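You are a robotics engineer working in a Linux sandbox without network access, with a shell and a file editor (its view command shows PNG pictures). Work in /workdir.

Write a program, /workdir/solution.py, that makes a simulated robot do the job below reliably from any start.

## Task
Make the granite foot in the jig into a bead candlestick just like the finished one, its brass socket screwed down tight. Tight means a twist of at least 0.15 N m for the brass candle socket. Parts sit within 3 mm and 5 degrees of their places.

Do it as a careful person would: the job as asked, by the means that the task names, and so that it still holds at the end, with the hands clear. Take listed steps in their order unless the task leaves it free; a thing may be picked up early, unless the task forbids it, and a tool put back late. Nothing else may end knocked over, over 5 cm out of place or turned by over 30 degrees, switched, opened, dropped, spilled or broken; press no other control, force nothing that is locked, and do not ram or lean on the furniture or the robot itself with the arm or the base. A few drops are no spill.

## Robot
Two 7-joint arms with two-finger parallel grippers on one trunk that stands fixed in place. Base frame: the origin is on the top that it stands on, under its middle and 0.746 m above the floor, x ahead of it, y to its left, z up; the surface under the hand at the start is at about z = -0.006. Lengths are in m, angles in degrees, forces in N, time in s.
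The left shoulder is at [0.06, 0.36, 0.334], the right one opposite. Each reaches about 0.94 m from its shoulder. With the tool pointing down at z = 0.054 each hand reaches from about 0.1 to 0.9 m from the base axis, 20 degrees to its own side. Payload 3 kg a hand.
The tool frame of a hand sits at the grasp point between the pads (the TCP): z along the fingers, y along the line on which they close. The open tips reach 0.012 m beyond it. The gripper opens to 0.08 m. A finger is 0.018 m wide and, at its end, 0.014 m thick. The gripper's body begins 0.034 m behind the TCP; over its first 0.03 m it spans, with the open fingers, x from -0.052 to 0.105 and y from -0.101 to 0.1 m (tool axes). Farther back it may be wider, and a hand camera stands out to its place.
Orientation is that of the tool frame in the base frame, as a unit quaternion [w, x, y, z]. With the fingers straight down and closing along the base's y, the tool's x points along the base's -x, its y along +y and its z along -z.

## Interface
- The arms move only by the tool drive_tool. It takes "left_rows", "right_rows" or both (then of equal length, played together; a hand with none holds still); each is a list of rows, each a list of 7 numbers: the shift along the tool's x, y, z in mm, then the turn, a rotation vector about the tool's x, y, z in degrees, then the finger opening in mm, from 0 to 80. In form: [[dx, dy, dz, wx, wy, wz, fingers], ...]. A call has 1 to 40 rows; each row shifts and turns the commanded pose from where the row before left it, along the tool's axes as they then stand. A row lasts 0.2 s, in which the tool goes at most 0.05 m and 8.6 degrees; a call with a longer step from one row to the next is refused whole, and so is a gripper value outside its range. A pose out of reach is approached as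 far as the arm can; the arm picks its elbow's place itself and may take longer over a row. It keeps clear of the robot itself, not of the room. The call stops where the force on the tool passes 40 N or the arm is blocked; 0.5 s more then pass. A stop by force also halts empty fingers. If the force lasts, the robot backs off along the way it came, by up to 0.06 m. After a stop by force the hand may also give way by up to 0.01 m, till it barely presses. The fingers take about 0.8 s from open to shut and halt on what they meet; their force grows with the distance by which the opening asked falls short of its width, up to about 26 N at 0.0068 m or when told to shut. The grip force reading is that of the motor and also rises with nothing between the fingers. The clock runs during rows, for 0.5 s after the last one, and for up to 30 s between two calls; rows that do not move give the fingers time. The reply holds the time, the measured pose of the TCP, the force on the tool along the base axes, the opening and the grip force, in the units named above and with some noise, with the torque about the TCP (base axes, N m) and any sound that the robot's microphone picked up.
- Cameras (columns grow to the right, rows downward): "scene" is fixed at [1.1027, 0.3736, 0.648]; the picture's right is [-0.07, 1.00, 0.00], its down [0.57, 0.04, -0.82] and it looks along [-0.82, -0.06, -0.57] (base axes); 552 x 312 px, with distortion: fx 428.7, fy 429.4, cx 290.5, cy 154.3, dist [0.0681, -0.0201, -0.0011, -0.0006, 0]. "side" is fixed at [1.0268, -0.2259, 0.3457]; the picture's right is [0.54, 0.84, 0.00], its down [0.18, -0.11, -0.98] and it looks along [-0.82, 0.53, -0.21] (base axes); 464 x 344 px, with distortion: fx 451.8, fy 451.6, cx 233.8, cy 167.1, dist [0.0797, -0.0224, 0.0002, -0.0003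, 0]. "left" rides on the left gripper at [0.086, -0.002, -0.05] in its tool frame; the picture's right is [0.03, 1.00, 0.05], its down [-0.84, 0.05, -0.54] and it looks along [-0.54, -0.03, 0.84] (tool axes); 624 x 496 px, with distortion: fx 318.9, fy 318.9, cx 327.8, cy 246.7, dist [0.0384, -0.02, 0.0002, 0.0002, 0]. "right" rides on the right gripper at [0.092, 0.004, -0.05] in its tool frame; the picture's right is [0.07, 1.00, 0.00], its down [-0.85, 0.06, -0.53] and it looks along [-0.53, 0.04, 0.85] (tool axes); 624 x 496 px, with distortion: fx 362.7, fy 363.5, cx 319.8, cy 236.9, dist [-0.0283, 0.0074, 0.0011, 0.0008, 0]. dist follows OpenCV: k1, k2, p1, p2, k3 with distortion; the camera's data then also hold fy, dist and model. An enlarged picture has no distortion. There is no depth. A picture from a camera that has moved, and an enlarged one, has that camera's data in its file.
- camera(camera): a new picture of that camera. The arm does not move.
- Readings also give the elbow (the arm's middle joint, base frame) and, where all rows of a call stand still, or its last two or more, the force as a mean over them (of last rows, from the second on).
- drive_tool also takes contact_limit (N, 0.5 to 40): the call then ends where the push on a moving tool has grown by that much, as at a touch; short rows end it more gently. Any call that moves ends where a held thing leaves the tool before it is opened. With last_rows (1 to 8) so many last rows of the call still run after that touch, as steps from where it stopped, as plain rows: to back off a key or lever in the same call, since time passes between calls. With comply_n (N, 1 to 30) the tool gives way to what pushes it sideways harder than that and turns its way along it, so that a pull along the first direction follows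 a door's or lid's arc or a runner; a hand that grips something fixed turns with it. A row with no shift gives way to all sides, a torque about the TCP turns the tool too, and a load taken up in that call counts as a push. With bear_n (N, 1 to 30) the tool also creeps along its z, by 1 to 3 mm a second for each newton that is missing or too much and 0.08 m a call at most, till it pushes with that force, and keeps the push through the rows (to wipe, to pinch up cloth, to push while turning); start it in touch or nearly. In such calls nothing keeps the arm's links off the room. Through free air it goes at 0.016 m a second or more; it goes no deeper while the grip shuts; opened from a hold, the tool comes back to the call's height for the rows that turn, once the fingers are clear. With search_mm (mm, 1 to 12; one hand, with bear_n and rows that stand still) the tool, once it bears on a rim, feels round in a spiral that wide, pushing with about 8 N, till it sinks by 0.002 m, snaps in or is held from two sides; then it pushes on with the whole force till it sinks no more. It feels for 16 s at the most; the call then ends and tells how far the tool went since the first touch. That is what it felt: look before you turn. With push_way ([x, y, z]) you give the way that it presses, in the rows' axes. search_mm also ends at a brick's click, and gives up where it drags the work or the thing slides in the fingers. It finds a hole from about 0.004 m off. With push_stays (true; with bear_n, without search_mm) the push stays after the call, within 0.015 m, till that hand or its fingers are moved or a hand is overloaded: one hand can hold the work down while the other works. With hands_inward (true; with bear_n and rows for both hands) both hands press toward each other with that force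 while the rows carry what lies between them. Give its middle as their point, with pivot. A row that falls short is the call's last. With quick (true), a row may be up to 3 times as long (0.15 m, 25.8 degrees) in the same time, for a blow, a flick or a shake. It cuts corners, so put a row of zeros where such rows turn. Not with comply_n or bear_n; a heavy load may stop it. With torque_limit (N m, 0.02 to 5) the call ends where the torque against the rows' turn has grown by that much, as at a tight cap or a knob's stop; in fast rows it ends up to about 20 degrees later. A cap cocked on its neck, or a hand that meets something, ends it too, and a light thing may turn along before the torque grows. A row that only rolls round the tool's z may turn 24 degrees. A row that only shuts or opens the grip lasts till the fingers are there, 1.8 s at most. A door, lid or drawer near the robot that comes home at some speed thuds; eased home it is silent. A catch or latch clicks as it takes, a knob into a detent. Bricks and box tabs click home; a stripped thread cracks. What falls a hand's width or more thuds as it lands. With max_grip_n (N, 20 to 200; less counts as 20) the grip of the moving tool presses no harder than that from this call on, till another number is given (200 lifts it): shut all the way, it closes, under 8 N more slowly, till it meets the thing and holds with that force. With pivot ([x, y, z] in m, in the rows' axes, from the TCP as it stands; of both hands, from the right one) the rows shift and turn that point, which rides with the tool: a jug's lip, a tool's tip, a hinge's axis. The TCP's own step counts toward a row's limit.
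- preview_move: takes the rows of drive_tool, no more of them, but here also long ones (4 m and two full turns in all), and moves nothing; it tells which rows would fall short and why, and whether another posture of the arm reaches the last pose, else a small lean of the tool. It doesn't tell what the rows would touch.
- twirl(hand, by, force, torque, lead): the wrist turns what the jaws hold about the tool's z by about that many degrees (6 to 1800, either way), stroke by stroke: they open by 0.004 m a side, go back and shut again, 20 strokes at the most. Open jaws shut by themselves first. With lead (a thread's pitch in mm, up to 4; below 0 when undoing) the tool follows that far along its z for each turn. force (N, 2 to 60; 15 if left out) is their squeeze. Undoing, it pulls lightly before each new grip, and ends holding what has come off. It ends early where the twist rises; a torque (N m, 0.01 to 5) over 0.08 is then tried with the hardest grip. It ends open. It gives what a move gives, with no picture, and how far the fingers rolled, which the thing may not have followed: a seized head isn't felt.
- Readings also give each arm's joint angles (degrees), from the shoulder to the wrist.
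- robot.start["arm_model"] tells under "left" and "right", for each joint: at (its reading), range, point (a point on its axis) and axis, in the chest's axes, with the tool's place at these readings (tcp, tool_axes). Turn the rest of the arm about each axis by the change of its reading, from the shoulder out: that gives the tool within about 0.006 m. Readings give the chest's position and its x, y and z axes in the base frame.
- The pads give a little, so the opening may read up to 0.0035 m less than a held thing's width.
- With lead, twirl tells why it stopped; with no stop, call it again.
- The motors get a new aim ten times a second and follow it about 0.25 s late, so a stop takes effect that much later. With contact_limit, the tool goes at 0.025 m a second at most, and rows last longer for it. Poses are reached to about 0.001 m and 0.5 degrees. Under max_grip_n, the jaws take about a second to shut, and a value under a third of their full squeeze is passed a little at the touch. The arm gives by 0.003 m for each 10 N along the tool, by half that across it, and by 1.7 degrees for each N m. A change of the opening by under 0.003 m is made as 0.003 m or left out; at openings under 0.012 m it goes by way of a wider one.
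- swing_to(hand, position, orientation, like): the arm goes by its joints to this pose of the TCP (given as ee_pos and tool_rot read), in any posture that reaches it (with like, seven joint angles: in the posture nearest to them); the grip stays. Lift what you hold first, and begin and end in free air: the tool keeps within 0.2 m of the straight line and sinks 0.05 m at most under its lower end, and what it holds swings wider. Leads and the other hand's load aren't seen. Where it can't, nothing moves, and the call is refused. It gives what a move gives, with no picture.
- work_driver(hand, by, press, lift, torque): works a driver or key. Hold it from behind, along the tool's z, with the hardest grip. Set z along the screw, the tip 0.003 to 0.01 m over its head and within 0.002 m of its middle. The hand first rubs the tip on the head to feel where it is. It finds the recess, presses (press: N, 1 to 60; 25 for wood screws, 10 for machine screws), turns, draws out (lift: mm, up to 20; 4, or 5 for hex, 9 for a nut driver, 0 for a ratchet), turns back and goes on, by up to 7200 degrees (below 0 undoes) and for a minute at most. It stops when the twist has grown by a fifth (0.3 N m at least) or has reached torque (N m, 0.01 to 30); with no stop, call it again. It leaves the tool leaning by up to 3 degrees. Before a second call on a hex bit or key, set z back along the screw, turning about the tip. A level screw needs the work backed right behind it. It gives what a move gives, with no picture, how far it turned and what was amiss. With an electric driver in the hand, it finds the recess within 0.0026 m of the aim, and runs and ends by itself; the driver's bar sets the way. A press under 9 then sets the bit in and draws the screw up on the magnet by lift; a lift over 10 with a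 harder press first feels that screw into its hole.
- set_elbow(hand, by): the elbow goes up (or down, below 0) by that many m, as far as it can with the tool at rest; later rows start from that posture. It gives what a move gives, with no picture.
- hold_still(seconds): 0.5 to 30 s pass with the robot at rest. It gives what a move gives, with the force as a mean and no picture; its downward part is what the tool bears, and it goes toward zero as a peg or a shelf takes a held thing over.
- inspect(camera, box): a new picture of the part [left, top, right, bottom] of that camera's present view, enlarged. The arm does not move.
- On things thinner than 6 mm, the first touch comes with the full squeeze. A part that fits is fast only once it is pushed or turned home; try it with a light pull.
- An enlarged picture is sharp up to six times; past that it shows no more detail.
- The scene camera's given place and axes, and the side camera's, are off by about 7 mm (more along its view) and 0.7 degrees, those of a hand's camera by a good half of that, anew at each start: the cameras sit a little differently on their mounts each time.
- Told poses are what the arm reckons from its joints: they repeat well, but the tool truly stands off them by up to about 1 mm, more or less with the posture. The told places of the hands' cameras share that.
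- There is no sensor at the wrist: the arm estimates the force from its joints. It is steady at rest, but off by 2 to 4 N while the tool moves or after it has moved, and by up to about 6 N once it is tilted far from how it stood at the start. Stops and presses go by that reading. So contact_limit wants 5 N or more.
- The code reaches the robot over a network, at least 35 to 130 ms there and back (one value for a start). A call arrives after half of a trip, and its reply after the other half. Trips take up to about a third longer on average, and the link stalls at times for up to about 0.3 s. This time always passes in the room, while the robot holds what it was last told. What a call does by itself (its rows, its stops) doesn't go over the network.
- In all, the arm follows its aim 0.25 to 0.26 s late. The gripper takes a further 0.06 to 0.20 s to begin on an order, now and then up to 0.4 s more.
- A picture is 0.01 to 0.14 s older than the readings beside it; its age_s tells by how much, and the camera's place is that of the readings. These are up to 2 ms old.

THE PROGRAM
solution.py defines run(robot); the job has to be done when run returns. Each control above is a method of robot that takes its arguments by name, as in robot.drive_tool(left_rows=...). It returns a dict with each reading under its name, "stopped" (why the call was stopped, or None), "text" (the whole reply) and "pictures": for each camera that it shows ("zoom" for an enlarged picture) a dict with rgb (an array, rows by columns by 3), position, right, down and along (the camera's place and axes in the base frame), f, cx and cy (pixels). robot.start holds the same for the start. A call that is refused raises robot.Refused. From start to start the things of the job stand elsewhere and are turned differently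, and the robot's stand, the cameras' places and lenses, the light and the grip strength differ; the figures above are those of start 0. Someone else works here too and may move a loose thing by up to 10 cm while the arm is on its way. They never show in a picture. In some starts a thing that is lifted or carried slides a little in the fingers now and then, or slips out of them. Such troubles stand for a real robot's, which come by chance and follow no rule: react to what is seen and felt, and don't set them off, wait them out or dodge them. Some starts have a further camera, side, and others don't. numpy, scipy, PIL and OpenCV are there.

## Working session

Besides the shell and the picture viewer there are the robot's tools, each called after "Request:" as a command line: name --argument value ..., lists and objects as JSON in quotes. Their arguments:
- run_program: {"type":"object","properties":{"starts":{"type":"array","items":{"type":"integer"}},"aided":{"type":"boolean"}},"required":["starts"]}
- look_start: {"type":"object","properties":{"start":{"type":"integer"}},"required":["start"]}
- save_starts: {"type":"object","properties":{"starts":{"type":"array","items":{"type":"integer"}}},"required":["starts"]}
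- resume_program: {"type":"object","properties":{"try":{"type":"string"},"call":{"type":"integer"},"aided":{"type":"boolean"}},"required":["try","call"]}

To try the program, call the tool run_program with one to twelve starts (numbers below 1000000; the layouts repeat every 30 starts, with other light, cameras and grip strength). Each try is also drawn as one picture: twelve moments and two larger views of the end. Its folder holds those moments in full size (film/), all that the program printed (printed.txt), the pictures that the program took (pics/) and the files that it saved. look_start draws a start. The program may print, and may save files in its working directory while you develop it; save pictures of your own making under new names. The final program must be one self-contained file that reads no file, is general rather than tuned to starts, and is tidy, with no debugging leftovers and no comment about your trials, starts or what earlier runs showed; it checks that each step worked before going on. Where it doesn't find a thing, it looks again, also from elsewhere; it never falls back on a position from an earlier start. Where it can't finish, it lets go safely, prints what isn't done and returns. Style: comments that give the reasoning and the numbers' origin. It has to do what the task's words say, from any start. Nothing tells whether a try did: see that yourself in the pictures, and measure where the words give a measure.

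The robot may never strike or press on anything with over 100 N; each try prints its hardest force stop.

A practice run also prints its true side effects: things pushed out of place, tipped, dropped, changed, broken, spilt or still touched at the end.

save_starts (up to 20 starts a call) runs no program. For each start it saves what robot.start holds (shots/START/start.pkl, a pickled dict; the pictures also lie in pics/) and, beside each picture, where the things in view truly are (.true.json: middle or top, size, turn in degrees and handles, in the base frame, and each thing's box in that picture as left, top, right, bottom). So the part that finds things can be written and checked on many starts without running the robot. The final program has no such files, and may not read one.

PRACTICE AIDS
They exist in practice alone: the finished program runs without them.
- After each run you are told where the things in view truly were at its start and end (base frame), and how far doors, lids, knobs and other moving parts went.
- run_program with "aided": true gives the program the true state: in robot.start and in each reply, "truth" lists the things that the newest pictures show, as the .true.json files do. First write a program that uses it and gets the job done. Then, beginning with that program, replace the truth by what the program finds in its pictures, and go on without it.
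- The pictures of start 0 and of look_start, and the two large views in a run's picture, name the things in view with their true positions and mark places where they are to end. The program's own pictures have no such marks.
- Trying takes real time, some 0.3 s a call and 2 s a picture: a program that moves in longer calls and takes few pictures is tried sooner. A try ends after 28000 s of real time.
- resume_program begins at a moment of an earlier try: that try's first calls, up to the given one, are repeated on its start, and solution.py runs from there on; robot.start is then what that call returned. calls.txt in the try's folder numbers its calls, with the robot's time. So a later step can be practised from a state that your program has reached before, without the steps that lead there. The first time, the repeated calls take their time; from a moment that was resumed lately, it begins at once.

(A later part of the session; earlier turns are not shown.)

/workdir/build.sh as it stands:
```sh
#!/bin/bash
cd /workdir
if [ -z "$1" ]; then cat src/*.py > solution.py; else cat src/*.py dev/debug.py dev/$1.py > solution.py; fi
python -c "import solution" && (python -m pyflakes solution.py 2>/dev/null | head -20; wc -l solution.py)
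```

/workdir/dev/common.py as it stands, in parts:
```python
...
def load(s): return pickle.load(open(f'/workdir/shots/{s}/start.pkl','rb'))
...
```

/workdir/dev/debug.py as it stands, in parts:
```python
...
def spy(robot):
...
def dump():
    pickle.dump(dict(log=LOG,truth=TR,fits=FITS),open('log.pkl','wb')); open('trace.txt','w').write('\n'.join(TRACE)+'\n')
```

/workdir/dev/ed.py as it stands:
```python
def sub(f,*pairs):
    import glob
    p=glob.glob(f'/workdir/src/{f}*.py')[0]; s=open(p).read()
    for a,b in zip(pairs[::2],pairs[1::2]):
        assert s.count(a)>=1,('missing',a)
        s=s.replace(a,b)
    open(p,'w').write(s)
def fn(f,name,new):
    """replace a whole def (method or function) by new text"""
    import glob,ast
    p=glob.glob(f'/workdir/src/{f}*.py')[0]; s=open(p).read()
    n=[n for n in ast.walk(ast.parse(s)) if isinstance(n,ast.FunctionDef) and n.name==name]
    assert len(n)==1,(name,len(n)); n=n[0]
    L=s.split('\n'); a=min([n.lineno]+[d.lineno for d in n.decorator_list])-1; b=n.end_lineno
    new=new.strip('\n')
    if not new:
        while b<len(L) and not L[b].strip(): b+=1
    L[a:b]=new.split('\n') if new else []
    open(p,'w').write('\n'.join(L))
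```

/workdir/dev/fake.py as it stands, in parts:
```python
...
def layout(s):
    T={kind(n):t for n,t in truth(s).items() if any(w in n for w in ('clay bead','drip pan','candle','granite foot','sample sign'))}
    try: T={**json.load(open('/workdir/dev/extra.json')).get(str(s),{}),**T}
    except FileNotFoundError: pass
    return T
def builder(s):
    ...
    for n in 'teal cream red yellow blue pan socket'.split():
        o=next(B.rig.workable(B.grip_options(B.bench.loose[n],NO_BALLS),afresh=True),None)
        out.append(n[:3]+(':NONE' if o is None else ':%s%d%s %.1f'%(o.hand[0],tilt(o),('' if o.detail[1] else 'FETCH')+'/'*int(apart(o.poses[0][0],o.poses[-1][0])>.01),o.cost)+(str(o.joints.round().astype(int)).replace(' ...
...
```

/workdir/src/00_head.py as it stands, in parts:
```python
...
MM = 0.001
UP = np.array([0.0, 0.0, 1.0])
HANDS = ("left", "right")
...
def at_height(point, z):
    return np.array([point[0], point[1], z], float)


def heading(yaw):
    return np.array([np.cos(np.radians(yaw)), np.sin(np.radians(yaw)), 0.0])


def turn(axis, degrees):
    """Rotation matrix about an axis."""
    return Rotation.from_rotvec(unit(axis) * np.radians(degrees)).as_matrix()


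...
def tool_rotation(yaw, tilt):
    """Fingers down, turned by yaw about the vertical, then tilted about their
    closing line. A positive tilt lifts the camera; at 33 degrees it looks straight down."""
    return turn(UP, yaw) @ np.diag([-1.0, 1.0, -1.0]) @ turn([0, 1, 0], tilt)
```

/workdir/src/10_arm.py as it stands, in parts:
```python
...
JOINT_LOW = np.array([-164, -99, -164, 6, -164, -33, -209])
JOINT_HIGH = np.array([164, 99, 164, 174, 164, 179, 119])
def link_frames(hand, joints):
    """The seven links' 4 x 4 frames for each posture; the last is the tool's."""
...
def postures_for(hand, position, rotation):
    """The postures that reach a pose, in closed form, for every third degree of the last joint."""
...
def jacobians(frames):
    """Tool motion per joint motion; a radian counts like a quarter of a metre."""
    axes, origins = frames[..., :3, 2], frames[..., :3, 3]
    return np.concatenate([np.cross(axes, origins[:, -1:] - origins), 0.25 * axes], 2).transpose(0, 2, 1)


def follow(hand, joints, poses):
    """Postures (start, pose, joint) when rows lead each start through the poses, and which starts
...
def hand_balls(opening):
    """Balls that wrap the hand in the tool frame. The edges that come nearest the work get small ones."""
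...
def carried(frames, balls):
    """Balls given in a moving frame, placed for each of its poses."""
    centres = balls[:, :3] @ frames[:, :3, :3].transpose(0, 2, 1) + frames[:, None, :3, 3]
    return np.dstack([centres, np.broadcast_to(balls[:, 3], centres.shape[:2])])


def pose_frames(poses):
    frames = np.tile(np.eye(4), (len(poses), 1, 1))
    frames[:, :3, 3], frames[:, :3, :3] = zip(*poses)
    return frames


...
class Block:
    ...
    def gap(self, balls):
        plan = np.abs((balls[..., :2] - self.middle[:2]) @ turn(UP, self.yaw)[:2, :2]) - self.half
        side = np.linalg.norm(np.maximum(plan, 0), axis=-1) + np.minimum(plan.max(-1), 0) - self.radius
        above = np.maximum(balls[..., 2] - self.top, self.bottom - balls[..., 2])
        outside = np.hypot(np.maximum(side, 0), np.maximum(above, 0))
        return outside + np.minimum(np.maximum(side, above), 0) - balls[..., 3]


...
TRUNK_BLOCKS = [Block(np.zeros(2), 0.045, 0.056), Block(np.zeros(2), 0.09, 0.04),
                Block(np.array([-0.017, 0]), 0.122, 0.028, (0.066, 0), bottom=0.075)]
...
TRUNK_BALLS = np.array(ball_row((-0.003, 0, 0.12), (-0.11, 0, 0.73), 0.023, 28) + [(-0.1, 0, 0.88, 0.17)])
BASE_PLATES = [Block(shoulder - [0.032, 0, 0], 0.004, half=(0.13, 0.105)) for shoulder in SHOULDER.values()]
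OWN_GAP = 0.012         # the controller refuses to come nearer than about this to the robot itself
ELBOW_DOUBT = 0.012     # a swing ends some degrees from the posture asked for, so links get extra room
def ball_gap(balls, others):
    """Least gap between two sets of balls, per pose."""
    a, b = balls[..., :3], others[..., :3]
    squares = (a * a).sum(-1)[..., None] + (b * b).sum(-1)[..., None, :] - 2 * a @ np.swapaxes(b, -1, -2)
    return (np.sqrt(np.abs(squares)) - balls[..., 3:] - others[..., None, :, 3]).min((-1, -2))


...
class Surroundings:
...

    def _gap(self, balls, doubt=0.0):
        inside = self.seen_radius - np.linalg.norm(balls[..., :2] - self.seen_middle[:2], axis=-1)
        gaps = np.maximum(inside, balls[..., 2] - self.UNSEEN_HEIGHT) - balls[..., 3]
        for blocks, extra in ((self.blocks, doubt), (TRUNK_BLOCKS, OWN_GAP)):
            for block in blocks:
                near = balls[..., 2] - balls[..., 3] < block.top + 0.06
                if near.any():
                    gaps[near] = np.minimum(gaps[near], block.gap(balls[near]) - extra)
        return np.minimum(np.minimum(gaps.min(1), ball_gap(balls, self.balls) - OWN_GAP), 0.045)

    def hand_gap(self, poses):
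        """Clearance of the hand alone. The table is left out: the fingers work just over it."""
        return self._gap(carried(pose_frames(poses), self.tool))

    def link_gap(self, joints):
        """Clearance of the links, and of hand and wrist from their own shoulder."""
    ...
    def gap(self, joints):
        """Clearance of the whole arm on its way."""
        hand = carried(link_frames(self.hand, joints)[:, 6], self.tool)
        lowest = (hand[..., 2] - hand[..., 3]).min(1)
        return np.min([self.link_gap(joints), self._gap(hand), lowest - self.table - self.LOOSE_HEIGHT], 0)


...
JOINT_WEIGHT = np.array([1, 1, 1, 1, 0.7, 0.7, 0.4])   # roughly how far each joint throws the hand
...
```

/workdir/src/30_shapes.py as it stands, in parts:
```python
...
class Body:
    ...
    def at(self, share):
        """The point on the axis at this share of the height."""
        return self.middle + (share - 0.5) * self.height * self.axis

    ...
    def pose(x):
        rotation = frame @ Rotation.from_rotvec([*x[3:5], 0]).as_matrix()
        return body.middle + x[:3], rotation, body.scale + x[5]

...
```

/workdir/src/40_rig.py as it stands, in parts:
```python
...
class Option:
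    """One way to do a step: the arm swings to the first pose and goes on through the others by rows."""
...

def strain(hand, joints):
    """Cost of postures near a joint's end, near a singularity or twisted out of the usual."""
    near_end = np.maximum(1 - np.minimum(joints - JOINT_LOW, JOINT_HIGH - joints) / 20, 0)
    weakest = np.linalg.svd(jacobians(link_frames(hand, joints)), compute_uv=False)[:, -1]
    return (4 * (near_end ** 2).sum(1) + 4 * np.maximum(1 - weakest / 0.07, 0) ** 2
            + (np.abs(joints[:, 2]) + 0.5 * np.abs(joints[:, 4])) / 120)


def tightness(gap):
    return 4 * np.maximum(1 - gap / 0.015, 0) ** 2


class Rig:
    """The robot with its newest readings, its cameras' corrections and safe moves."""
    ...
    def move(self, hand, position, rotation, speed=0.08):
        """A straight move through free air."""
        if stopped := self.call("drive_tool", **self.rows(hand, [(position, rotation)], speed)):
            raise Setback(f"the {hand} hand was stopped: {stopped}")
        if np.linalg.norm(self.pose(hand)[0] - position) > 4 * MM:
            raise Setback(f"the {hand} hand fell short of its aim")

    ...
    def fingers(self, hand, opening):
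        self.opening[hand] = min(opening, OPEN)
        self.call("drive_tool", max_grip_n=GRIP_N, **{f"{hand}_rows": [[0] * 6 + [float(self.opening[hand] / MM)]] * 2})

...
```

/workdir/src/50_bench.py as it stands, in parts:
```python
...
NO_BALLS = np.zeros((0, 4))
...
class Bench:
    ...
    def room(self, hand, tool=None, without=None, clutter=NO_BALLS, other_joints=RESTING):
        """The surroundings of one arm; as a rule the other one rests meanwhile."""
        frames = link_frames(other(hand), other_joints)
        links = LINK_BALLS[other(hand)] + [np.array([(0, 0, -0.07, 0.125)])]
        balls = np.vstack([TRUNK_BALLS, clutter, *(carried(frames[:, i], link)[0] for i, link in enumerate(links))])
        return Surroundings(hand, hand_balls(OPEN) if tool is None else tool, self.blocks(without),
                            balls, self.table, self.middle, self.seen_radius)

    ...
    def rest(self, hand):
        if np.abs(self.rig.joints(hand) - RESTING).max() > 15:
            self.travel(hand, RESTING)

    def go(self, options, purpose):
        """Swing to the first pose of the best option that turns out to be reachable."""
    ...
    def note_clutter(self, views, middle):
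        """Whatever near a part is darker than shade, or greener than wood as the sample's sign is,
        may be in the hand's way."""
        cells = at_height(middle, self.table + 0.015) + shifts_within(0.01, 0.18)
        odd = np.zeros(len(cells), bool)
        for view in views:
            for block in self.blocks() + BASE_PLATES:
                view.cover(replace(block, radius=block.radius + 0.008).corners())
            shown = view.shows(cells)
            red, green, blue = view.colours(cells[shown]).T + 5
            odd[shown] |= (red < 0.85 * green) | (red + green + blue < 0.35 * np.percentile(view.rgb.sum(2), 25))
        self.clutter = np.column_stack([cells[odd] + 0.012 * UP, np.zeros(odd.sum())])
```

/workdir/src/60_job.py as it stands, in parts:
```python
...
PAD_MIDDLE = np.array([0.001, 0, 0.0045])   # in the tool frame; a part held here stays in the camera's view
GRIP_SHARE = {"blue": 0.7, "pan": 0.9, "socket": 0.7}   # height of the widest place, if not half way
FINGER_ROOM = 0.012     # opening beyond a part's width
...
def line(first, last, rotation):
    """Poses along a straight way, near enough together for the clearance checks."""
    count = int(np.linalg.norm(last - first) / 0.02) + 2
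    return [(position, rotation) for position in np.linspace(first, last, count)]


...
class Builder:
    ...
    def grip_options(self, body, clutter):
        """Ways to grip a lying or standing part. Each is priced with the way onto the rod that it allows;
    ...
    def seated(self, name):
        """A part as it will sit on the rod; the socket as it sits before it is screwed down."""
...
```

View /workdir/view/log.png

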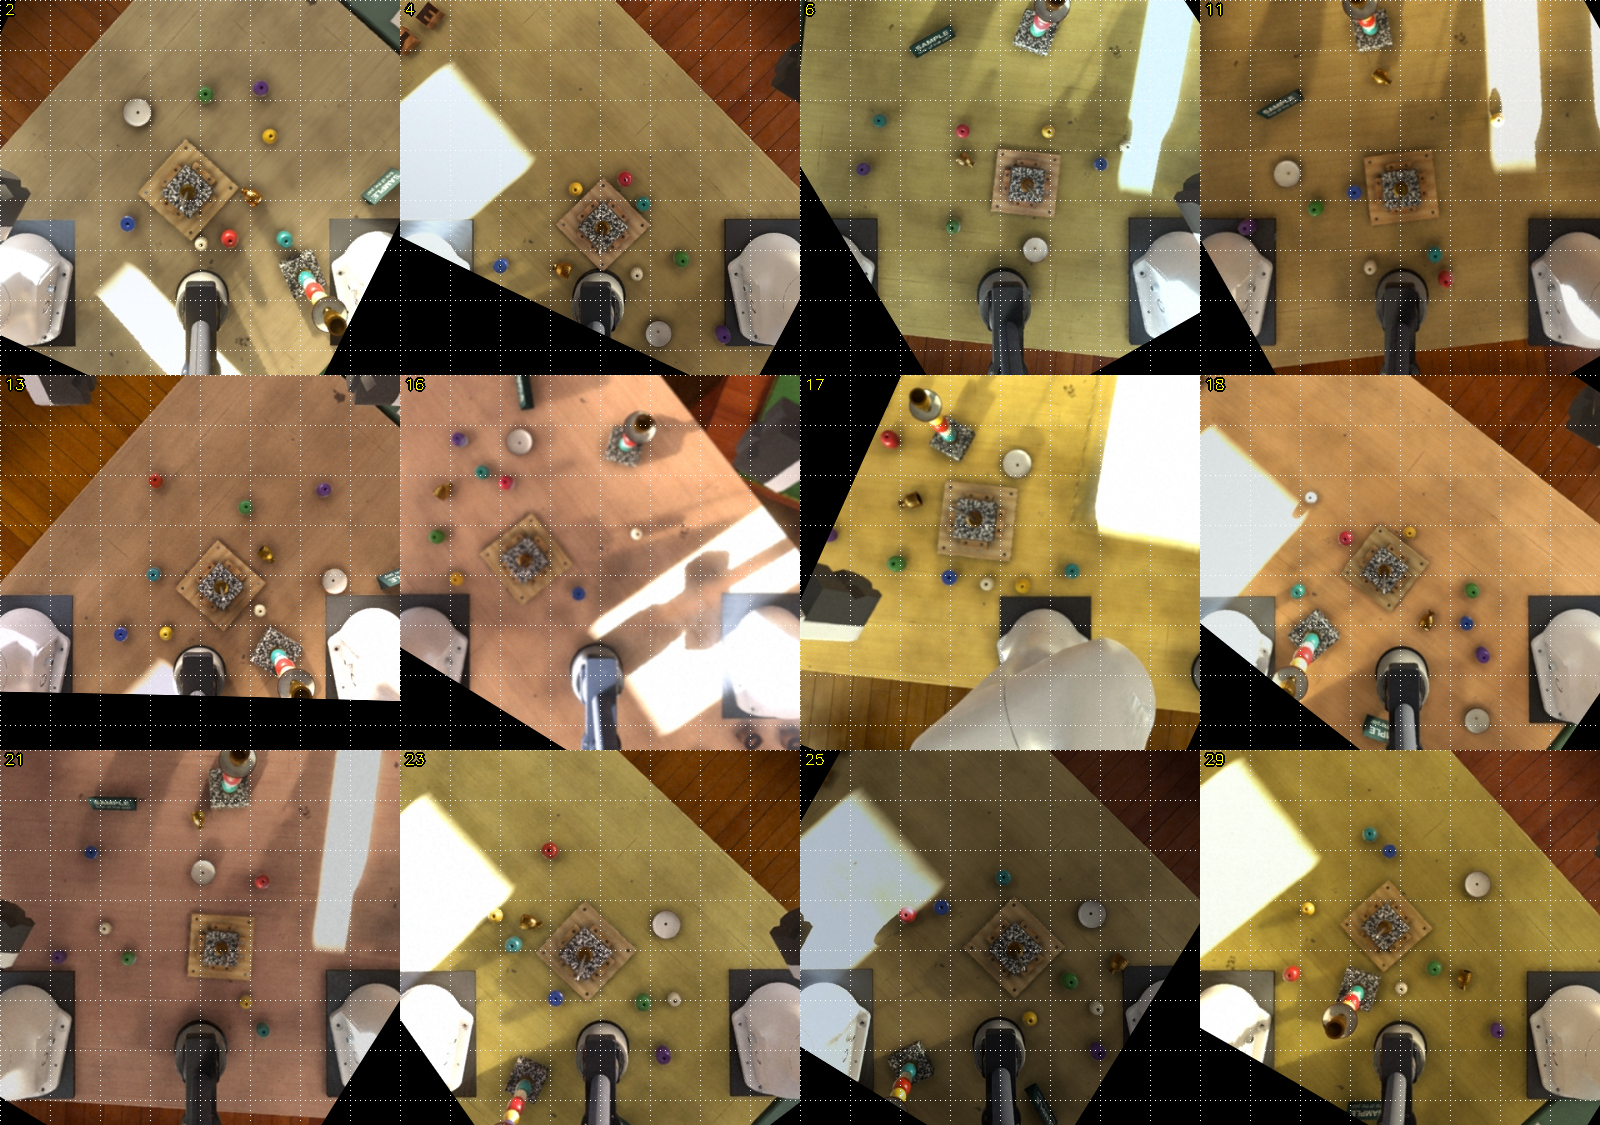

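```bash
cd /workdir/dev && python - <<'EOF'
from common import *
import fake
E=json.load(open('extra.json'))
F={2:(.219,.026,48),4:(.148,-.008,45),6:(.228,-.053,-3),11:(.223,.002,3),13:(.179,-.041,46),16:(.23,.15,38),17:(.31,.5,-3),18:(.213,.028,50),21:(.206,-.038,-1),23:(.196,.025,47),25:(.202,-.031,45),29:(.249,.027,44)}
S={2:(.052,-.205),4:(-.089,.163),13:(.055,-.155),17:(.47,.546),18:(.082,.17),23:(-.055,.145),25:(-.029,.175),29:(.125,.08)}
for s,(x,y,yaw) in F.items():
    T=fake.layout(s); z=T['teal']['foot_top_z'][0]; sc=T['pan']['size'][0]/0.0556
    E[str(s)]['foot']=dict(centre=[x,y,0],size=[0,0,0.1573*sc],yaw=yaw,foot_top_z=[z+.009*sc,z+.1663*sc])
    if s in S: E[str(s)]['sample']=dict(centre=[*S[s],0],foot_top_z=[z,z+.187])
json.dump(E,open('extra.json','w'))
EOF
(python fake.py "[2,4,11,13,16]" > /tmp/a.txt &  python fake.py "[18,23,25,29,17]" > /tmp/b.txt; wait; cat /tmp/a.txt /tmp/b.txt)
```

```text
2 tea:l45 4.8 cre:NONE red:l38 3.1 yel:r38 1.2 blu:r25 0.3 pan:r25 0.1 soc:l-12 2.9[ 19  33  54 131 -52  49 -197] 31s
4 tea:l38 2.9 cre:l45 6.0 red:l38 0.5 yel:r38 1.5 blu:r38 1.1[ 86 26  1 128 92 27 46] pan:l45 0.7 soc:NONE 29s
11 tea:l45 5.1 cre:NONE red:l45 0.7 yel:l25 1.2 blu:r38 0.8 pan:r25 0.1 soc:l0/ 6.1 31s
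13 tea:r38 1.1 cre:NONE red:l38 0.5 yel:r-24 3.3 blu:r25 0.7 pan:l25 0.3 soc:l-12FETCH 10.9 31s
16 tea:l38 2.7 cre:l38 1.4 red:l38 0.5 yel:r12 1.6 blu:r12 0.6 pan:r25 0.1 soc:r0 2.1 27s
18 tea:r38 1.0 cre:l38 1.3 red:r38 0.5 yel:l38 1.7 blu:l25 0.5 pan:l25 2.6[-16 -64 108 118 83 86 22] soc:NONE 28s
23 tea:r38 2.4 cre:l45 1.6 red:r38 0.4 yel:r12 1.4 blu:r38 2.1 pan:l25 0.2 soc:r-24 0.9 25s
25 tea:r38 2.2 cre:l38 2.4[ 90 27  2 123 134 11 34] red:r38 0.4 yel:NONE blu:l25 0.2 pan:l25 0.1 soc:l-12FETCH 11.0 31s
29 tea:r38 1.2 cre:l45/ 6.9 red:r38 0.7 yel:r12 1.0 blu:r25 0.4 pan:l25 0.1 soc:l-24 1.3 27s
17 tea:l45 4.0[-79 76 77 160 -63 102 49] cre:l12 10.2[ 29  24 -74 163 -141 -24  97] red:l38 0.4 yel:l45 5.7[-79 -68 105 168 59 88 -56] blu:l25 1.9[-137  22  44 160 -145 -15 -143] pan:l25 0.3 soc:l12FETCH 10.2 21s
```

```bash
cd /workdir && cat > dev/masttest.py <<'EOF'
def run(robot):
    rig=Rig(spy(robot)); b=Bench(rig); out=[]
    for hand in HANDS:
        position, rotation = rig.pose(hand); rig.move(hand, at_height(position, max(position[2], 0.33)), rotation)
    hand='left'; b.rest('right'); rig.fingers(hand,0.038)
    rng=np.random.default_rng(1); texts=set()
    tool=hand_balls(0.038)
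    def gaps(p,R):
        balls=carried(pose_frames([(p,R)]),tool)
        G=np.array([bl.gap(balls[0]) for bl in TRUNK_BLOCKS]+[np.min(np.linalg.norm(balls[0][:,None,:3]-TRUNK_BALLS[:,:3],axis=-1)-balls[0][:,3:]-TRUNK_BALLS[:,3],1)])
        return G.min(),*np.unravel_index(G.argmin(),G.shape)
    for yaw,tilt in ((45,0),(45,40),(225,-24),(135,0),(90,20),(270,-20),(-45,20)):
        R=tool_rotation(yaw,tilt)
        try: b.go([Option(b.room(hand),[(np.array([0.2,0.14,0.34]),R)])],'x')
        except Setback as e: print(e); continue
        for k in range(14):
            d=heading(rng.uniform(10,80)); z=rng.choice([0.01,0.01,0.01,0.04,0.08]); want=rng.uniform(-0.012,0.03)
            r=0.25
            while gaps(r*d+z*UP,R)[0]>want: r-=0.001
            p=r*d+z*UP; p0,R0=rig.pose(hand); v=p+0.06*d
            rows=[[*((v-p0)@R0/MM),0,0,0,38]]+[[*((p-v)@R0/MM/3),0,0,0,38]]*3
            t=robot.preview_move(left_rows=np.array(rows).tolist())['text']
            out.append((yaw,tilt,p,gaps(p,R),t))
    pickle.dump(out,open('mast.pkl','wb'))
EOF
./build.sh masttest
```

```text
1963 solution.py
```

Request:
run_program --starts '[21]' --aided true

```text
start 21: the program ran to its end; ended at 56 s after 120 calls; force stops 0; side effects: none; picture: runs/022_start21/film.png
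truly, at the start (base frame, m): teal clay bead middle [0.039, -0.127, 0.003], turned 18.0 degrees; cream clay bead middle [0.247, 0.195, 0.001], turned -83.0 degrees; red clay bead middle [0.342, -0.126, 0.005], turned -85.0 degrees; yellow clay bead middle [0.095, -0.093, 0.002], turned 123.0 degrees; blue clay bead middle [0.402, 0.222, 0.002], turned -2.0 degrees; enamel drip pan middle [0.361, -0.005, -0.004], turned -153.0 degrees; brass candle socket middle [0.467, 0.003, 0.005], turned -167.0 degrees; finished candlestick middle [0.535, -0.059, 0.087], turned -87.0 degrees; sample sign middle [0.506, 0.178, 0.01], turned -92.0 degrees
truly, at the end (base frame, m): teal clay bead middle [0.039, -0.127, 0.003], turned 18.0 degrees; cream clay bead middle [0.247, 0.195, 0.001], turned -83.0 degrees; red clay bead middle [0.342, -0.126, 0.005], turned -85.0 degrees; yellow clay bead middle [0.095, -0.093, 0.002], turned 123.0 degrees; blue clay bead middle [0.402, 0.222, 0.002], turned -2.0 degrees; enamel drip pan middle [0.361, -0.005, -0.004], turned -153.0 degrees; brass candle socket middle [0.467, 0.003, 0.005], turned -167.0 degrees; green clay bead middle [0.187, 0.147, 0.005], turned -141.0 degrees; purple clay bead middle [0.19, 0.288, 0.003], turned -133.0 degrees; granite foot middle [0.208, -0.042, 0.072], turned -94.0 degrees
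```

```bash
cd /workdir && python - <<'EOF'
import pickle,glob,re
O=pickle.load(open(glob.glob('runs/022*/mast.pkl')[0],'rb'))
print(O[0][4][:600]); print([o for o in O if 'short' in o[4]][0][4][:900])
for yaw,tilt,p,g,t in sorted(O,key=lambda o:o[3][0]):
    m=re.search(r'[Rr]ows? [^.]*fall short.{0,75}',t)
    print(yaw,tilt,'z%d'%(p[2]*1000),'g%.0f blk%d ball%d'%(g[0]*1000,g[1],g[2]),m[0] if m and 0 else ('X' if m else 'ok'),end=' | ')
EOF
```

```text
left hand would fall short: row 1, 2, 3, 4 (row 1: joint 2, 4 at its end (1 is at the shoulder); short by 0.163 m and 0.0 degrees; another posture of the arm reaches the last pose)
left hand would fall short: row 1, 2, 3, 4 (row 1: joint 2, 4 at its end (1 is at the shoulder); short by 0.163 m and 0.0 degrees; another posture of the arm reaches the last pose)
270 -20 z10 g-83 blk4 ball11 ok | 270 -20 z10 g-74 blk4 ball11 ok | 45 40 z10 g-60 blk5 ball3 ok | 270 -20 z80 g-53 blk5 ball11 ok | 45 40 z80 g-53 blk5 ball38 ok | 270 -20 z40 g-44 blk4 ball11 ok | 45 40 z10 g-44 blk4 ball38 ok | 90 20 z10 g-43 blk5 ball1 ok | 45 40 z40 g-39 blk5 ball38 ok | 270 -20 z40 g-37 blk4 ball11 ok | 225 -24 z40 g-33 blk5 ball30 ok | 270 -20 z10 g-31 blk3 ball11 ok | 270 -20 z40 g-30 blk4 ball11 ok | 90 20 z10 g-28 blk5 ball1 ok | 45 0 z10 g-26 blk4 ball55 ok | 45 40 z10 g-24 blk3 ball54 ok | 270 -20 z80 g-23 blk5 ball11 ok | -45 20 z10 g-19 blk4 ball11 ok | 225 -24 z10 g-15 blk3 ball62 ok | 225 -24 z10 g-15 blk3 ball62 ok | 225 -24 z10 g-15 blk3 ball62 ok | 90 20 z80 g-14 blk5 ball1 ok | 135 0 z10 g-13 blk4 ball17 ok | 45 0 z10 g-12 blk4 ball55 ok | 45 0 z80 g-11 blk9 ball11 ok | -45 20 z40 g-11 blk1 ball17 ok | 45 0 z10 g-11 blk4 ball55 ok | 45 40 z10 g-10 blk2 ball11 ok | 45 40 z40 g-9 blk4 ball38 ok | -45 20 z40 g-8 blk2 ball63 ok | 225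 -24 z40 g-7 blk4 ball30 ok | 45 0 z10 g-7 blk4 ball55 ok | 90 20 z80 g-7 blk5 ball1 ok | 45 0 z10 g-7 blk3 ball25 ok | -45 20 z80 g-7 blk2 ball39 ok | -45 20 z80 g-7 blk2 ball39 ok | 45 0 z40 g-7 blk2 ball11 ok | 90 20 z10 g-6 blk2 ball11 ok | -45 20 z10 g-6 blk2 ball17 ok | 225 -24 z40 g-5 blk2 ball13 ok | -45 20 z10 g-5 blk2 ball19 ok | -45 20 z10 g-4 blk0 ball39 ok | 135 0 z10 g-4 blk2 ball38 ok | 135 0 z80 g-4 blk2 ball78 ok | 45 0 z80 g-4 blk5 ball55 ok | 90 20 z10 g-3 blk1 ball78 ok | -45 20 z10 g-3 blk4 ball11 ok | 270 -20 z10 g-3 blk0 ball17 ok | 45 0 z80 g-2 blk5 ball3 ok | 270 -20 z10 g-2 blk3 ball11 ok | 45 0 z10 g-2 blk2 ball11 ok | 135 0 z10 g-2 blk2 ball38 ok | -45 20 z10 g-2 blk2 ball30 ok | 225 -24 z10 g-1 blk2 ball13 ok | 270 -20 z10 g-1 blk2 ball13 ok | 90 20 z40 g-0 blk5 ball1 ok | 135 0 z10 g0 blk2 ball38 ok | 225 -24 z80 g1 blk2 ball83 ok | 45 40 z40 g3 blk4 ball38 ok | -45 20 z80 g4 blk5 ball11 ok | 90 20 z10 g4 blk2 ball11 ok | 45 0 z80 g4 blk9 ball11 ok | 135 0 z10 g5 blk3 ball13 ok | 135 0 z10 g5 blk2 ball38 ok | 45 0 z10 g5 blk2 ball11 ok | 135 0 z10 g6 blk3 ball13 ok | 135 0 z10 g6 blk0 ball78 ok | -45 20 z40 g7 blk2 ball62 ok | 135 0 z80 g7 blk2 ball78 ok | 270 -20 z10 g8 blk2 ball13 ok | 90 20 z10 g8 blk0 ball78 ok | 270 -20 z10 g9 blk2 ball13 ok | 135 0 z10 g9 blk0 ball78 ok | 90 20 z80 g9 blk9 ball11 ok | 270 -20 z10 g10 blk3 ball11 ok | -45 20 z80 g10 blk2 ball62 ok | -45 20 z10 g12 blk0 ball39 ok | 225 -24 z10 g12 blk2 ball16 ok | 45 0 z10 g14 blk2 ball11 ok | 90 20 z80 g14 blk2 ball84 ok | 225 -24 z40 g14 blk2 ball16 ok | 45 40 z10 g14 blk2 ball11 ok | 45 40 z80 g15 blk2 ball61 ok | 135 0 z10 g18 blk0 ball78 ok | 225 -24 z10 g18 blk2 ball16 ok | 45 40 z40 g19 blk2 ball11 ok | 45 40 z10 g22 blk2 ball11 ok | 225 -24 z10 g22 blk2 ball14 ok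 | 90 20 z10 g23 blk0 ball78 ok | 45 40 z80 g23 blk2 ball61 ok | 45 40 z10 g23 blk2 ball11 ok | 225 -24 z10 g25 blk2 ball13 ok | 135 0 z40 g26 blk1 ball78 ok | 225 -24 z10 g26 blk2 ball13 ok | 90 20 z10 g28 blk0 ball78 ok | 45 0 z10 g28 blk2 ball11 ok | 135 0 z80 g28 blk2 ball55 ok | 90 20 z10 g29 blk0 ball78 ok | 
```

```bash
cd /workdir && python - <<'EOF'
import pickle,glob,re
O=pickle.load(open(glob.glob('runs/022*/mast.pkl')[0],'rb'))
kinds={}
for yaw,tilt,p,g,t in sorted(O,key=lambda o:o[3][0]):
    m=re.search(r'\(row (\d): (.*?); short by (\S+)',t)
    k=re.sub(r'[\d, ]+ at its end \(1 is at the shoulder\)',' end',m[2]) if m else t[:40]
    kinds.setdefault(k,[]).append('g%.0f/b%d/%d'%(g[0]*1000,g[1],g[2])+('(r%s,%d)'%(m[1],float(m[3])*1000) if m else ''))
for k,v in kinds.items(): print(k,':',' '.join(v if k!='joint end' else v[:3]),len(v))
EOF
```

```text
joint end : g-83/b4/11(r1,356) g-74/b4/11(r1,345) g-53/b5/11(r1,277) 59
the arm would meet the robot's body : g-60/b5/3(r1,307) g-53/b5/38(r1,247) g-44/b4/38(r1,280) g-39/b5/38(r1,255) g-33/b5/30(r1,262) g-24/b3/54(r1,254) g-19/b4/11(r1,238) g-15/b3/62(r1,245) g-15/b3/62(r1,243) g-15/b3/62(r1,235) g-9/b4/38(r1,217) g-7/b4/30(r1,229) g-7/b2/39(r4,16) g-6/b2/17(r4,4) g-5/b2/19(r4,12) g-4/b5/55(r1,205) g3/b4/38(r1,194) g4/b5/11(r1,137) g12/b0/39(r1,18) 19
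every row is in reach : g-8/b2/63 g-7/b2/39 g-5/b2/13 g-4/b0/39 g-4/b2/78 g-2/b2/11 g-2/b2/30 g-1/b2/13 g5/b2/38 g7/b2/62 g10/b2/62 g14/b2/11 g22/b2/11 g22/b2/14 g23/b2/61 g23/b2/11 g25/b2/13 g26/b2/13 g28/b2/11 g28/b2/55 20
```

```bash
cd /workdir; cd dev; python - <<'EOF'
from ed import *
sub('10',"OWN_GAP = 0.012         # the controller refuses to come nearer than about this to the robot itself",
"OWN_GAP = 0.012         # swings that come nearer than about this to the robot itself may be refused",
"def _gap(self, balls, doubt=0.0):","def _gap(self, balls, doubt=0.0, own_gap=OWN_GAP):",
"(TRUNK_BLOCKS, OWN_GAP)):","(TRUNK_BLOCKS, own_gap)):",
"ball_gap(balls, self.balls) - OWN_GAP), 0.045)","ball_gap(balls, self.balls) - own_gap), 0.045)")
fn('10','hand_gap','''
    def hand_gap(self, poses, own_gap=MM):
        """Clearance of the hand alone. The table is left out: the fingers work just over it."""
        return self._gap(carried(pose_frames(poses), self.tool), own_gap=own_gap).min()
''')
sub('50',"np.zeros(odd.sum())])","np.full(odd.sum(), 0.01)])")
fn('40','workable','''
    def weigh(self, option, afresh):
        """Check an option in ever dearer stages. Each yields its cost so far; the last also its best posture."""
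        yield option.cost, None
        hand, room = option.hand, option.room
        gap = room.hand_gap(option.poses)
        if gap < 2 * MM or room.hand_gap(option.poses[:1], OWN_GAP) < 6 * MM:
            return
        yield option.cost + tightness(gap), None
        joints = postures_for(hand, *option.poses[0])
        if not len(joints):
            return
        way = np.linalg.norm((joints - self.joints(hand)) * JOINT_WEIGHT, axis=1)
        costs = option.cost + tightness(gap) + strain(hand, joints) + (0 if afresh else way / 150)
        yield costs.min(), None
        order = np.argsort(costs)[::2]
        order = order[room.link_gap(joints[order]) > 2 * MM][:12]
        if not len(order):
            return
        track, through = follow(hand, joints[order], option.poses)
        link_gaps = room.link_gap(track.reshape(-1, 7)).reshape(len(order), -1).min(1)
        costs = costs[order] + tightness(link_gaps) + np.maximum(strain(hand, track[:, -1]) - strain(hand, track[:, 0]), 0)
        costs[~through | (link_gaps < 2 * MM)] = np.inf
        if np.isfinite(costs.min()):
            yield costs.min(), joints[order[costs.argmin()]]

    def workable(self, options, afresh=False):
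        """The options that the arm can follow without touching anything, best first, with their postures.
        The way from the present posture counts too, unless the options are weighed afresh for later.
        Each stage only adds cost, so an option's next stage can wait till it is the cheapest."""
        stages = [zip(self.weigh(option, afresh), itertools.repeat(option)) for option in options]
        for (cost, joints), option in heapq.merge(*stages, key=lambda stage: stage[0][0]):
            if joints is not None:
                yield replace(option, cost=cost, joints=joints)
''')
fn('40','strain','''
def strain(hand, joints):
    """Cost of postures near a joint's end, near a singularity or twisted out of the usual."""
    near_end = np.maximum(1 - np.minimum(joints - JOINT_LOW, JOINT_HIGH - joints) / 20, 0)
    weakest = np.linalg.svd(jacobians(link_frames(hand, joints)), compute_uv=False)[:, -1]
    return (4 * (near_end ** 2).sum(1) + 4 * np.maximum(1 - weakest / 0.07, 0) ** 2
            + (np.abs(joints[:, 2]) + 0.5 * np.abs(joints[:, 4])) / 120 + (joints[:, 2] / 75) ** 2)
''')
EOF
(python fake.py "[2,4,11,13,16]" > /tmp/a.txt &  python fake.py "[18,23,25,29,17]" > /tmp/b.txt; wait; cat /tmp/a.txt /tmp/b.txt)
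```

```text
2 tea:l45 4.8 cre:NONE red:l38 1.4 yel:r38 1.2 blu:r25 0.3 pan:r25 0.1 soc:l0 2.7 14s
4 tea:l38 2.9 cre:l45 3.9 red:l38 0.5 yel:r38 1.5 blu:r38 1.1[ 86 26  1 128 92 27 46] pan:l45 0.9 soc:r-24FETCH 13.4[ 15  58  71 130 -51  69 -128] 13s
11 tea:l38 3.3 cre:r45/ 4.6 red:l38 0.5 yel:l25 1.2 blu:r38 0.8 pan:r25 0.2 soc:l0/ 6.1 11s
13 tea:r38 1.1 cre:NONE red:l38 0.5 yel:r-24 1.9 blu:r25 0.5 pan:l25 0.3 soc:l-12FETCH 10.9 15s
16 tea:l38 2.7 cre:l38 1.4 red:l38 0.5 yel:r12 1.4 blu:r12 0.6 pan:r25 0.1 soc:r0 2.2 10s
18 tea:r38 1.0 cre:l38 1.3 red:r38 0.5 yel:l38 1.7 blu:l25 0.6 pan:l45 1.1 soc:NONE 11s
23 tea:r38 2.4 cre:l45 1.5 red:r38 0.4 yel:r12 1.4 blu:r25 1.2 pan:l25 0.2 soc:r-24 0.9 9s
25 tea:l38 2.2 cre:l38 2.4[ 90 27  2 123 134 11 34] red:r38 0.4 yel:l-24 5.5[ 14  61  73 130 -54  73 -128] blu:l25 0.2 pan:l25 0.1 soc:l0FETCH 10.4 13s
29 tea:l38 1.2 cre:l45/ 6.9 red:r38 0.7 yel:r12 1.0 blu:r25 0.4 pan:l25 0.1 soc:l-24 1.3 11s
17 tea:l45 4.5[ 14  2  5 167  3 57  1] cre:l25 10.6[ -67  19  -6 157 -149 -30 -179] red:l38 0.4 yel:l45 6.7[101 68 -75 168 59 88 -56] blu:l25 2.3[-137  22  44 160 -145 -15 -143] pan:l25 0.3 soc:l12FETCH 10.2 14s
```

```bash
cd /workdir/dev && cat > why.py <<'EOF'
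from fake import *
s,name=int(sys.argv[1]),sys.argv[2]
B,T=builder(s); b=B.bench
for n in 'teal cream red yellow blue pan socket'.split():
    if n==name: break
    b.stack.append(B.seated(n)); b.loose.pop(n)
O=B.grip_options(b.loose[name],NO_BALLS); print(len(O),b.loose[name].middle,b.loose[name].axis,b.scale,b.table)
names=['slab','cleat','cleat','rod','Sfoot','Sbeads','Span']+['st_'+x.name for x in b.stack]+['plate']+[n for n in b.loose if n!=name]+['drum','neck','bracket']+['ped']*6
G=[o.room.hand_gap(o.poses) for o in O]
for i in np.argsort(G)[::-1][:int(sys.argv[3])]:
    o=O[i]; balls=carried(pose_frames(o.poses),o.room.tool); g=np.array([bl.gap(balls) for bl in o.room.blocks+TRUNK_BLOCKS]); k,p,j=np.unravel_index(g.argmin(),g.shape)
    R=o.poses[0][1]; J=postures_for(o.hand,*o.poses[0]); J2=postures_for(o.hand,*o.poses[-1])
    print(o.hand[0],'gap %.1f first %.1f'%(G[i]*1e3,o.room.hand_gap(o.poses[:1],OWN_GAP)*1e3),names[k],'pose',p,(o.room.tool[j]*1e3).round().astype(int),'yaw %d'%np.degrees(np.arctan2(-R[0,1],R[1,1])),'tilt',tilt(o),'z %.0f'%((o.poses[-1][0][2]-b.table)*1e3),'sl',((o.poses[0][0]-o.poses[-1][0])*1e3).round()[:2],'stages',len(list(B.rig.weigh(o,True))),'link',[round(o.room.link_gap(j).max()*1e3) if len(j) else None for j in (J,J2)])
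EOF
python why.py 2 cream 8; python why.py 13 cream 8; python why.py 18 socket 8
```

```text
2016 [0.111 0.001 0.01 ] [0. 0. 1.] 1.0611510791366907 -1.734723475976807e-18
r gap 3.6 first -4.2 bracket pose 3 [100   0 -71  24] yaw 44 tilt 12 z 15 sl [0. 0.] stages 1 link [45, 18]
r gap 3.6 first -3.8 bracket pose 4 [100   0 -71  24] yaw 44 tilt 12 z 19 sl [0. 0.] stages 1 link [45, 19]
l gap 3.6 first -3.8 bracket pose 4 [100   0 -71  24] yaw 44 tilt 12 z 19 sl [0. 0.] stages 1 link [45, 21]
l gap 3.6 first -4.2 bracket pose 3 [100   0 -71  24] yaw 44 tilt 12 z 15 sl [0. 0.] stages 1 link [45, 19]
l gap -0.9 first -9.2 rod pose 2 [   0   62 -122   30] yaw -120 tilt -24 z 20 sl [0. 0.] stages 1 link [45, 21]
l gap -0.9 first -9.2 rod pose 1 [   0   62 -122   30] yaw -120 tilt -24 z 16 sl [0. 0.] stages 1 link [45, 20]
r gap -0.9 first -9.2 rod pose 1 [   0   62 -122   30] yaw -120 tilt -24 z 16 sl [0. 0.] stages 1 link [45, 4]
r gap -0.9 first -9.2 rod pose 2 [   0   62 -122   30] yaw -120 tilt -24 z 20 sl [0. 0.] stages 1 link [45, 7]
2016 [ 0.128 -0.123  0.008] [0. 0. 1.] 0.9532374100719425 -0.0020000000000000018
l gap 1.4 first 1.4 Span pose 0 [-48  -5 -50   6] yaw -150 tilt -12 z 15 sl [0. 0.] stages 1 link [45, 3]
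r gap 1.4 first 1.4 Span pose 0 [-48  -5 -50   6] yaw -150 tilt -12 z 15 sl [0. 0.] stages 1 link [45, 14]
l gap 1.1 first 1.1 Span pose 0 [-48  16 -50   6] yaw -165 tilt -12 z 15 sl [0. 0.] stages 1 link [45, 2]
r gap 1.1 first 1.1 Span pose 0 [-48  16 -50   6] yaw -165 tilt -12 z 15 sl [0. 0.] stages 1 link [45, 22]
r gap 0.8 first 0.8 Span pose 0 [-48  -5 -50   6] yaw -150 tilt -12 z 19 sl [0. 0.] stages 1 link [45, 16]
l gap 0.8 first 0.8 Span pose 0 [-48  -5 -50   6] yaw -150 tilt -12 z 19 sl [0. 0.] stages 1 link [45, 6]
l gap 0.4 first 0.4 Span pose 0 [-48  16 -50   6] yaw -165 tilt -12 z 19 sl [0. 0.] stages 1 link [45, 4]
r gap 0.4 first 0.4 Span pose 0 [-48  16 -50   6] yaw -165 tilt -12 z 19 sl [0. 0.] stages 1 link [45, 24]
408 [ 0.115 -0.053  0.01 ] [-0.89100652  0.4539905  -0.        ] 0.935251798561151 -0.003000000000000002
r gap 4.4 first 2.0 st_pan pose 1 [  0 -83 -84  21] yaw 152 tilt -12 z 18 sl [0. 0.] stages 1 link [45, 45]
r gap 4.4 first 5.4 st_pan pose 1 [  0 -83 -84  21] yaw 152 tilt -12 z 22 sl [0. 0.] stages 1 link [45, 45]
l gap 4.4 first 5.4 st_pan pose 1 [  0 -83 -84  21] yaw 152 tilt -12 z 22 sl [0. 0.] stages 1 link [45, 6]
l gap 4.4 first 2.0 st_pan pose 1 [  0 -83 -84  21] yaw 152 tilt -12 z 18 sl [0. 0.] stages 1 link [45, 4]
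r gap -1.9 first 7.2 st_red pose 3 [  0  83 -54  21] yaw -27 tilt 45 z 20 sl [ 46. -24.] stages 1 link [45, 45]
r gap -1.9 first 7.6 st_red pose 3 [  0  83 -54  21] yaw -27 tilt 45 z 16 sl [ 46. -24.] stages 1 link [45, 45]
l gap -1.9 first 7.2 st_red pose 3 [  0  83 -54  21] yaw -27 tilt 45 z 20 sl [ 46. -24.] stages 1 link [45, 26]
l gap -1.9 first 7.6 st_red pose 3 [  0  83 -54  21] yaw -27 tilt 45 z 16 sl [ 46. -24.] stages 1 link [45, 23]
```

```bash
cd /workdir/dev && cat > why2.py <<'EOF'
from fake import *
rng=np.random.default_rng(0)
for s,name in eval(sys.argv[1]):
  B,T=builder(s); b=B.bench
  for n in 'teal cream red yellow blue pan socket'.split():
    if n==name: break
    b.stack.append(B.seated(n)); b.loose.pop(n)
  body=b.loose[name]; opening=2*body.radius+FINGER_ROOM; room=b.room('left',hand_balls(opening),name)
  names=['slab','cleat','cleat','rod','Sfoot','Sbeads','Span']+['st_'+x.name for x in b.stack]+['plate']+[n for n in b.loose if n!=name]+['drum','neck','bracket']+['ped']*6
  def poses(x):
    yaw,tl,lean,slant,side=x
    R=turn(heading(yaw),lean)@tool_rotation(yaw,tl); p=body.at(GRIP_SHARE.get(name,.5))-R@PAD_MIDDLE
    p[2]=max(p[2],b.table+np.abs(R[2])@[.009,opening/2+.014,.012]+1.5*MM)
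    v=p+0.03*(UP+slant*heading(yaw)); w=p+0.065*(UP+slant*heading(yaw))+side*0.035*heading(yaw+90)
    return line(p,v,R)+line(v,w,R)+line(w,w+.1*UP,R)
  lie=np.degrees(np.arctan2(body.axis[1],body.axis[0]))
  for lab,lo,hi in (('base',[-28,0,-1,0],[45,0,1,0]),('tilt70',[-28,0,-2,0],[72,0,2,0]),('side',[-28,0,-1,-1],[45,0,1,1]),('lean',[-28,-9,-1,0],[45,9,1,0]),('all',[-28,-9,-2,-1],[72,9,2,1])):
    def clip(x):
        x[1:]=np.clip(x[1:],lo,hi)
        if name=='socket': k=lie+np.round((x[0]-lie)/180)*180; x[0]=np.clip(x[0],k-15,k+15)
        return x
    X=[clip(np.r_[rng.uniform(0,360),rng.uniform(lo,hi)]) for _ in range(600)]
    S=sorted(((room.hand_gap(poses(x)),tuple(x)) for x in X),reverse=True)
    for it in range(8):
        X=[clip(np.array(x)+rng.normal(0,1,5)*[8,8,4,.3,.3]*.85**it) for g,x in S[:12] for _ in range(8)]
        S=sorted(S+[(room.hand_gap(poses(x)),tuple(x)) for x in X],reverse=True)
    balls=carried(pose_frames(poses(S[0][1])),room.tool); g=np.array([bl.gap(balls).min() for bl in room.blocks+TRUNK_BLOCKS])
    print(s,name,lab,'%.1f'%(S[0][0]*1e3),np.round(S[0][1],1),[names[k] for k in np.argsort(g)[:3]],flush=True)
EOF
(python why2.py "[(2,'cream'),(13,'cream'),(29,'cream')]" > /tmp/a.txt &  python why2.py "[(18,'socket'),(4,'socket'),(25,'yellow')]" > /tmp/b.txt; wait; cat /tmp/a.txt /tmp/b.txt)
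```

```text
2 cream base 4.6 [48.3 13.   0.   0.1  0. ] ['plate', 'bracket', 'red']
2 cream tilt70 4.7 [48.2 13.6  0.   0.1  0. ] ['plate', 'bracket', 'red']
2 cream side 4.7 [48.1 13.2  0.   0.1  0. ] ['plate', 'bracket', 'red']
2 cream lean 8.8 [39. 12.  9.  0.  0.] ['plate', 'red', 'bracket']
2 cream all 8.7 [39.3 11.   9.   0.1  0.6] ['plate', 'red', 'bracket']
13 cream base 11.9 [212.  -12.3   0.   -0.3   0. ] ['st_teal', 'plate', 'Sfoot']
13 cream tilt70 1.0 [65.1  5.8  0.   0.   0. ] ['Sfoot', 'Span', 'plate']
13 cream side 11.8 [211.9 -12.4   0.   -0.3   0.5] ['plate', 'st_teal', 'Sfoot']
13 cream lean 13.5 [211.  -14.8  -9.   -0.3   0. ] ['Sfoot', 'plate', 'rod']
13 cream all 13.7 [210.4 -14.1  -9.   -0.3   0.3] ['plate', 'Sfoot', 'Sbeads']
29 cream base 5.6 [120.  -21.9   0.   -1.    0. ] ['Sfoot', 'socket', 'st_teal']
29 cream tilt70 5.6 [120.1 -22.2   0.   -0.8   0. ] ['Sfoot', 'socket', 'st_teal']
29 cream side 5.6 [120.  -21.7   0.   -0.2  -0.1] ['Sfoot', 'socket', 'drum']
29 cream lean 9.5 [292.5  45.    4.3   0.7   0. ] ['slab', 'bracket', 'Sfoot']
29 cream all 10.3 [294.3  53.2   7.7   0.3  -0.5] ['Sfoot', 'slab', 'bracket']
18 socket base 10.5 [138.  -26.8   0.   -0.9   0. ] ['st_red', 'st_teal', 'st_cream']
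18 socket tilt70 10.5 [138.  -26.8   0.   -1.8   0. ] ['st_teal', 'st_red', 'st_cream']
18 socket side 10.5 [138.  -26.9   0.   -0.9   0.8] ['st_red', 'st_teal', 'st_cream']
18 socket lean 18.3 [138.  -22.4  -9.   -0.9   0. ] ['st_red', 'bracket', 'st_pan']
18 socket all 18.3 [138.  -22.4  -9.   -1.5  -0.4] ['st_red', 'bracket', 'st_teal']
4 socket base 14.5 [250.9 -28.    0.   -1.    0. ] ['plate', 'bracket', 'drum']
4 socket tilt70 14.8 [65.1 51.9  0.   0.7  0. ] ['plate', 'bracket', 'cleat']
4 socket side 14.5 [250.9 -28.    0.   -0.8   0.5] ['plate', 'bracket', 'drum']
4 socket lean 15.7 [237.2 -28.    9.   -0.9   0. ] ['st_red', 'plate', 'bracket']
4 socket all 17.6 [63.7 48.8 -9.   0.8  0.3] ['plate', 'Sfoot', 'bracket']
25 yellow base 9.4 [109.1 -28.    0.   -0.7   0. ] ['bracket', 'drum', 'cleat']
25 yellow tilt70 9.4 [109.1 -28.    0.   -1.3   0. ] ['bracket', 'drum', 'cleat']
25 yellow side 9.4 [109.1 -28.    0.   -1.   -0.7] ['bracket', 'drum', 'cleat']
25 yellow lean 16.9 [317.8  45.    9.    0.1   0. ] ['slab', 'st_red', 'bracket']
25 yellow all 16.8 [300.9  48.8   9.    0.4  -0.8] ['slab', 'cleat', 'bracket']
```

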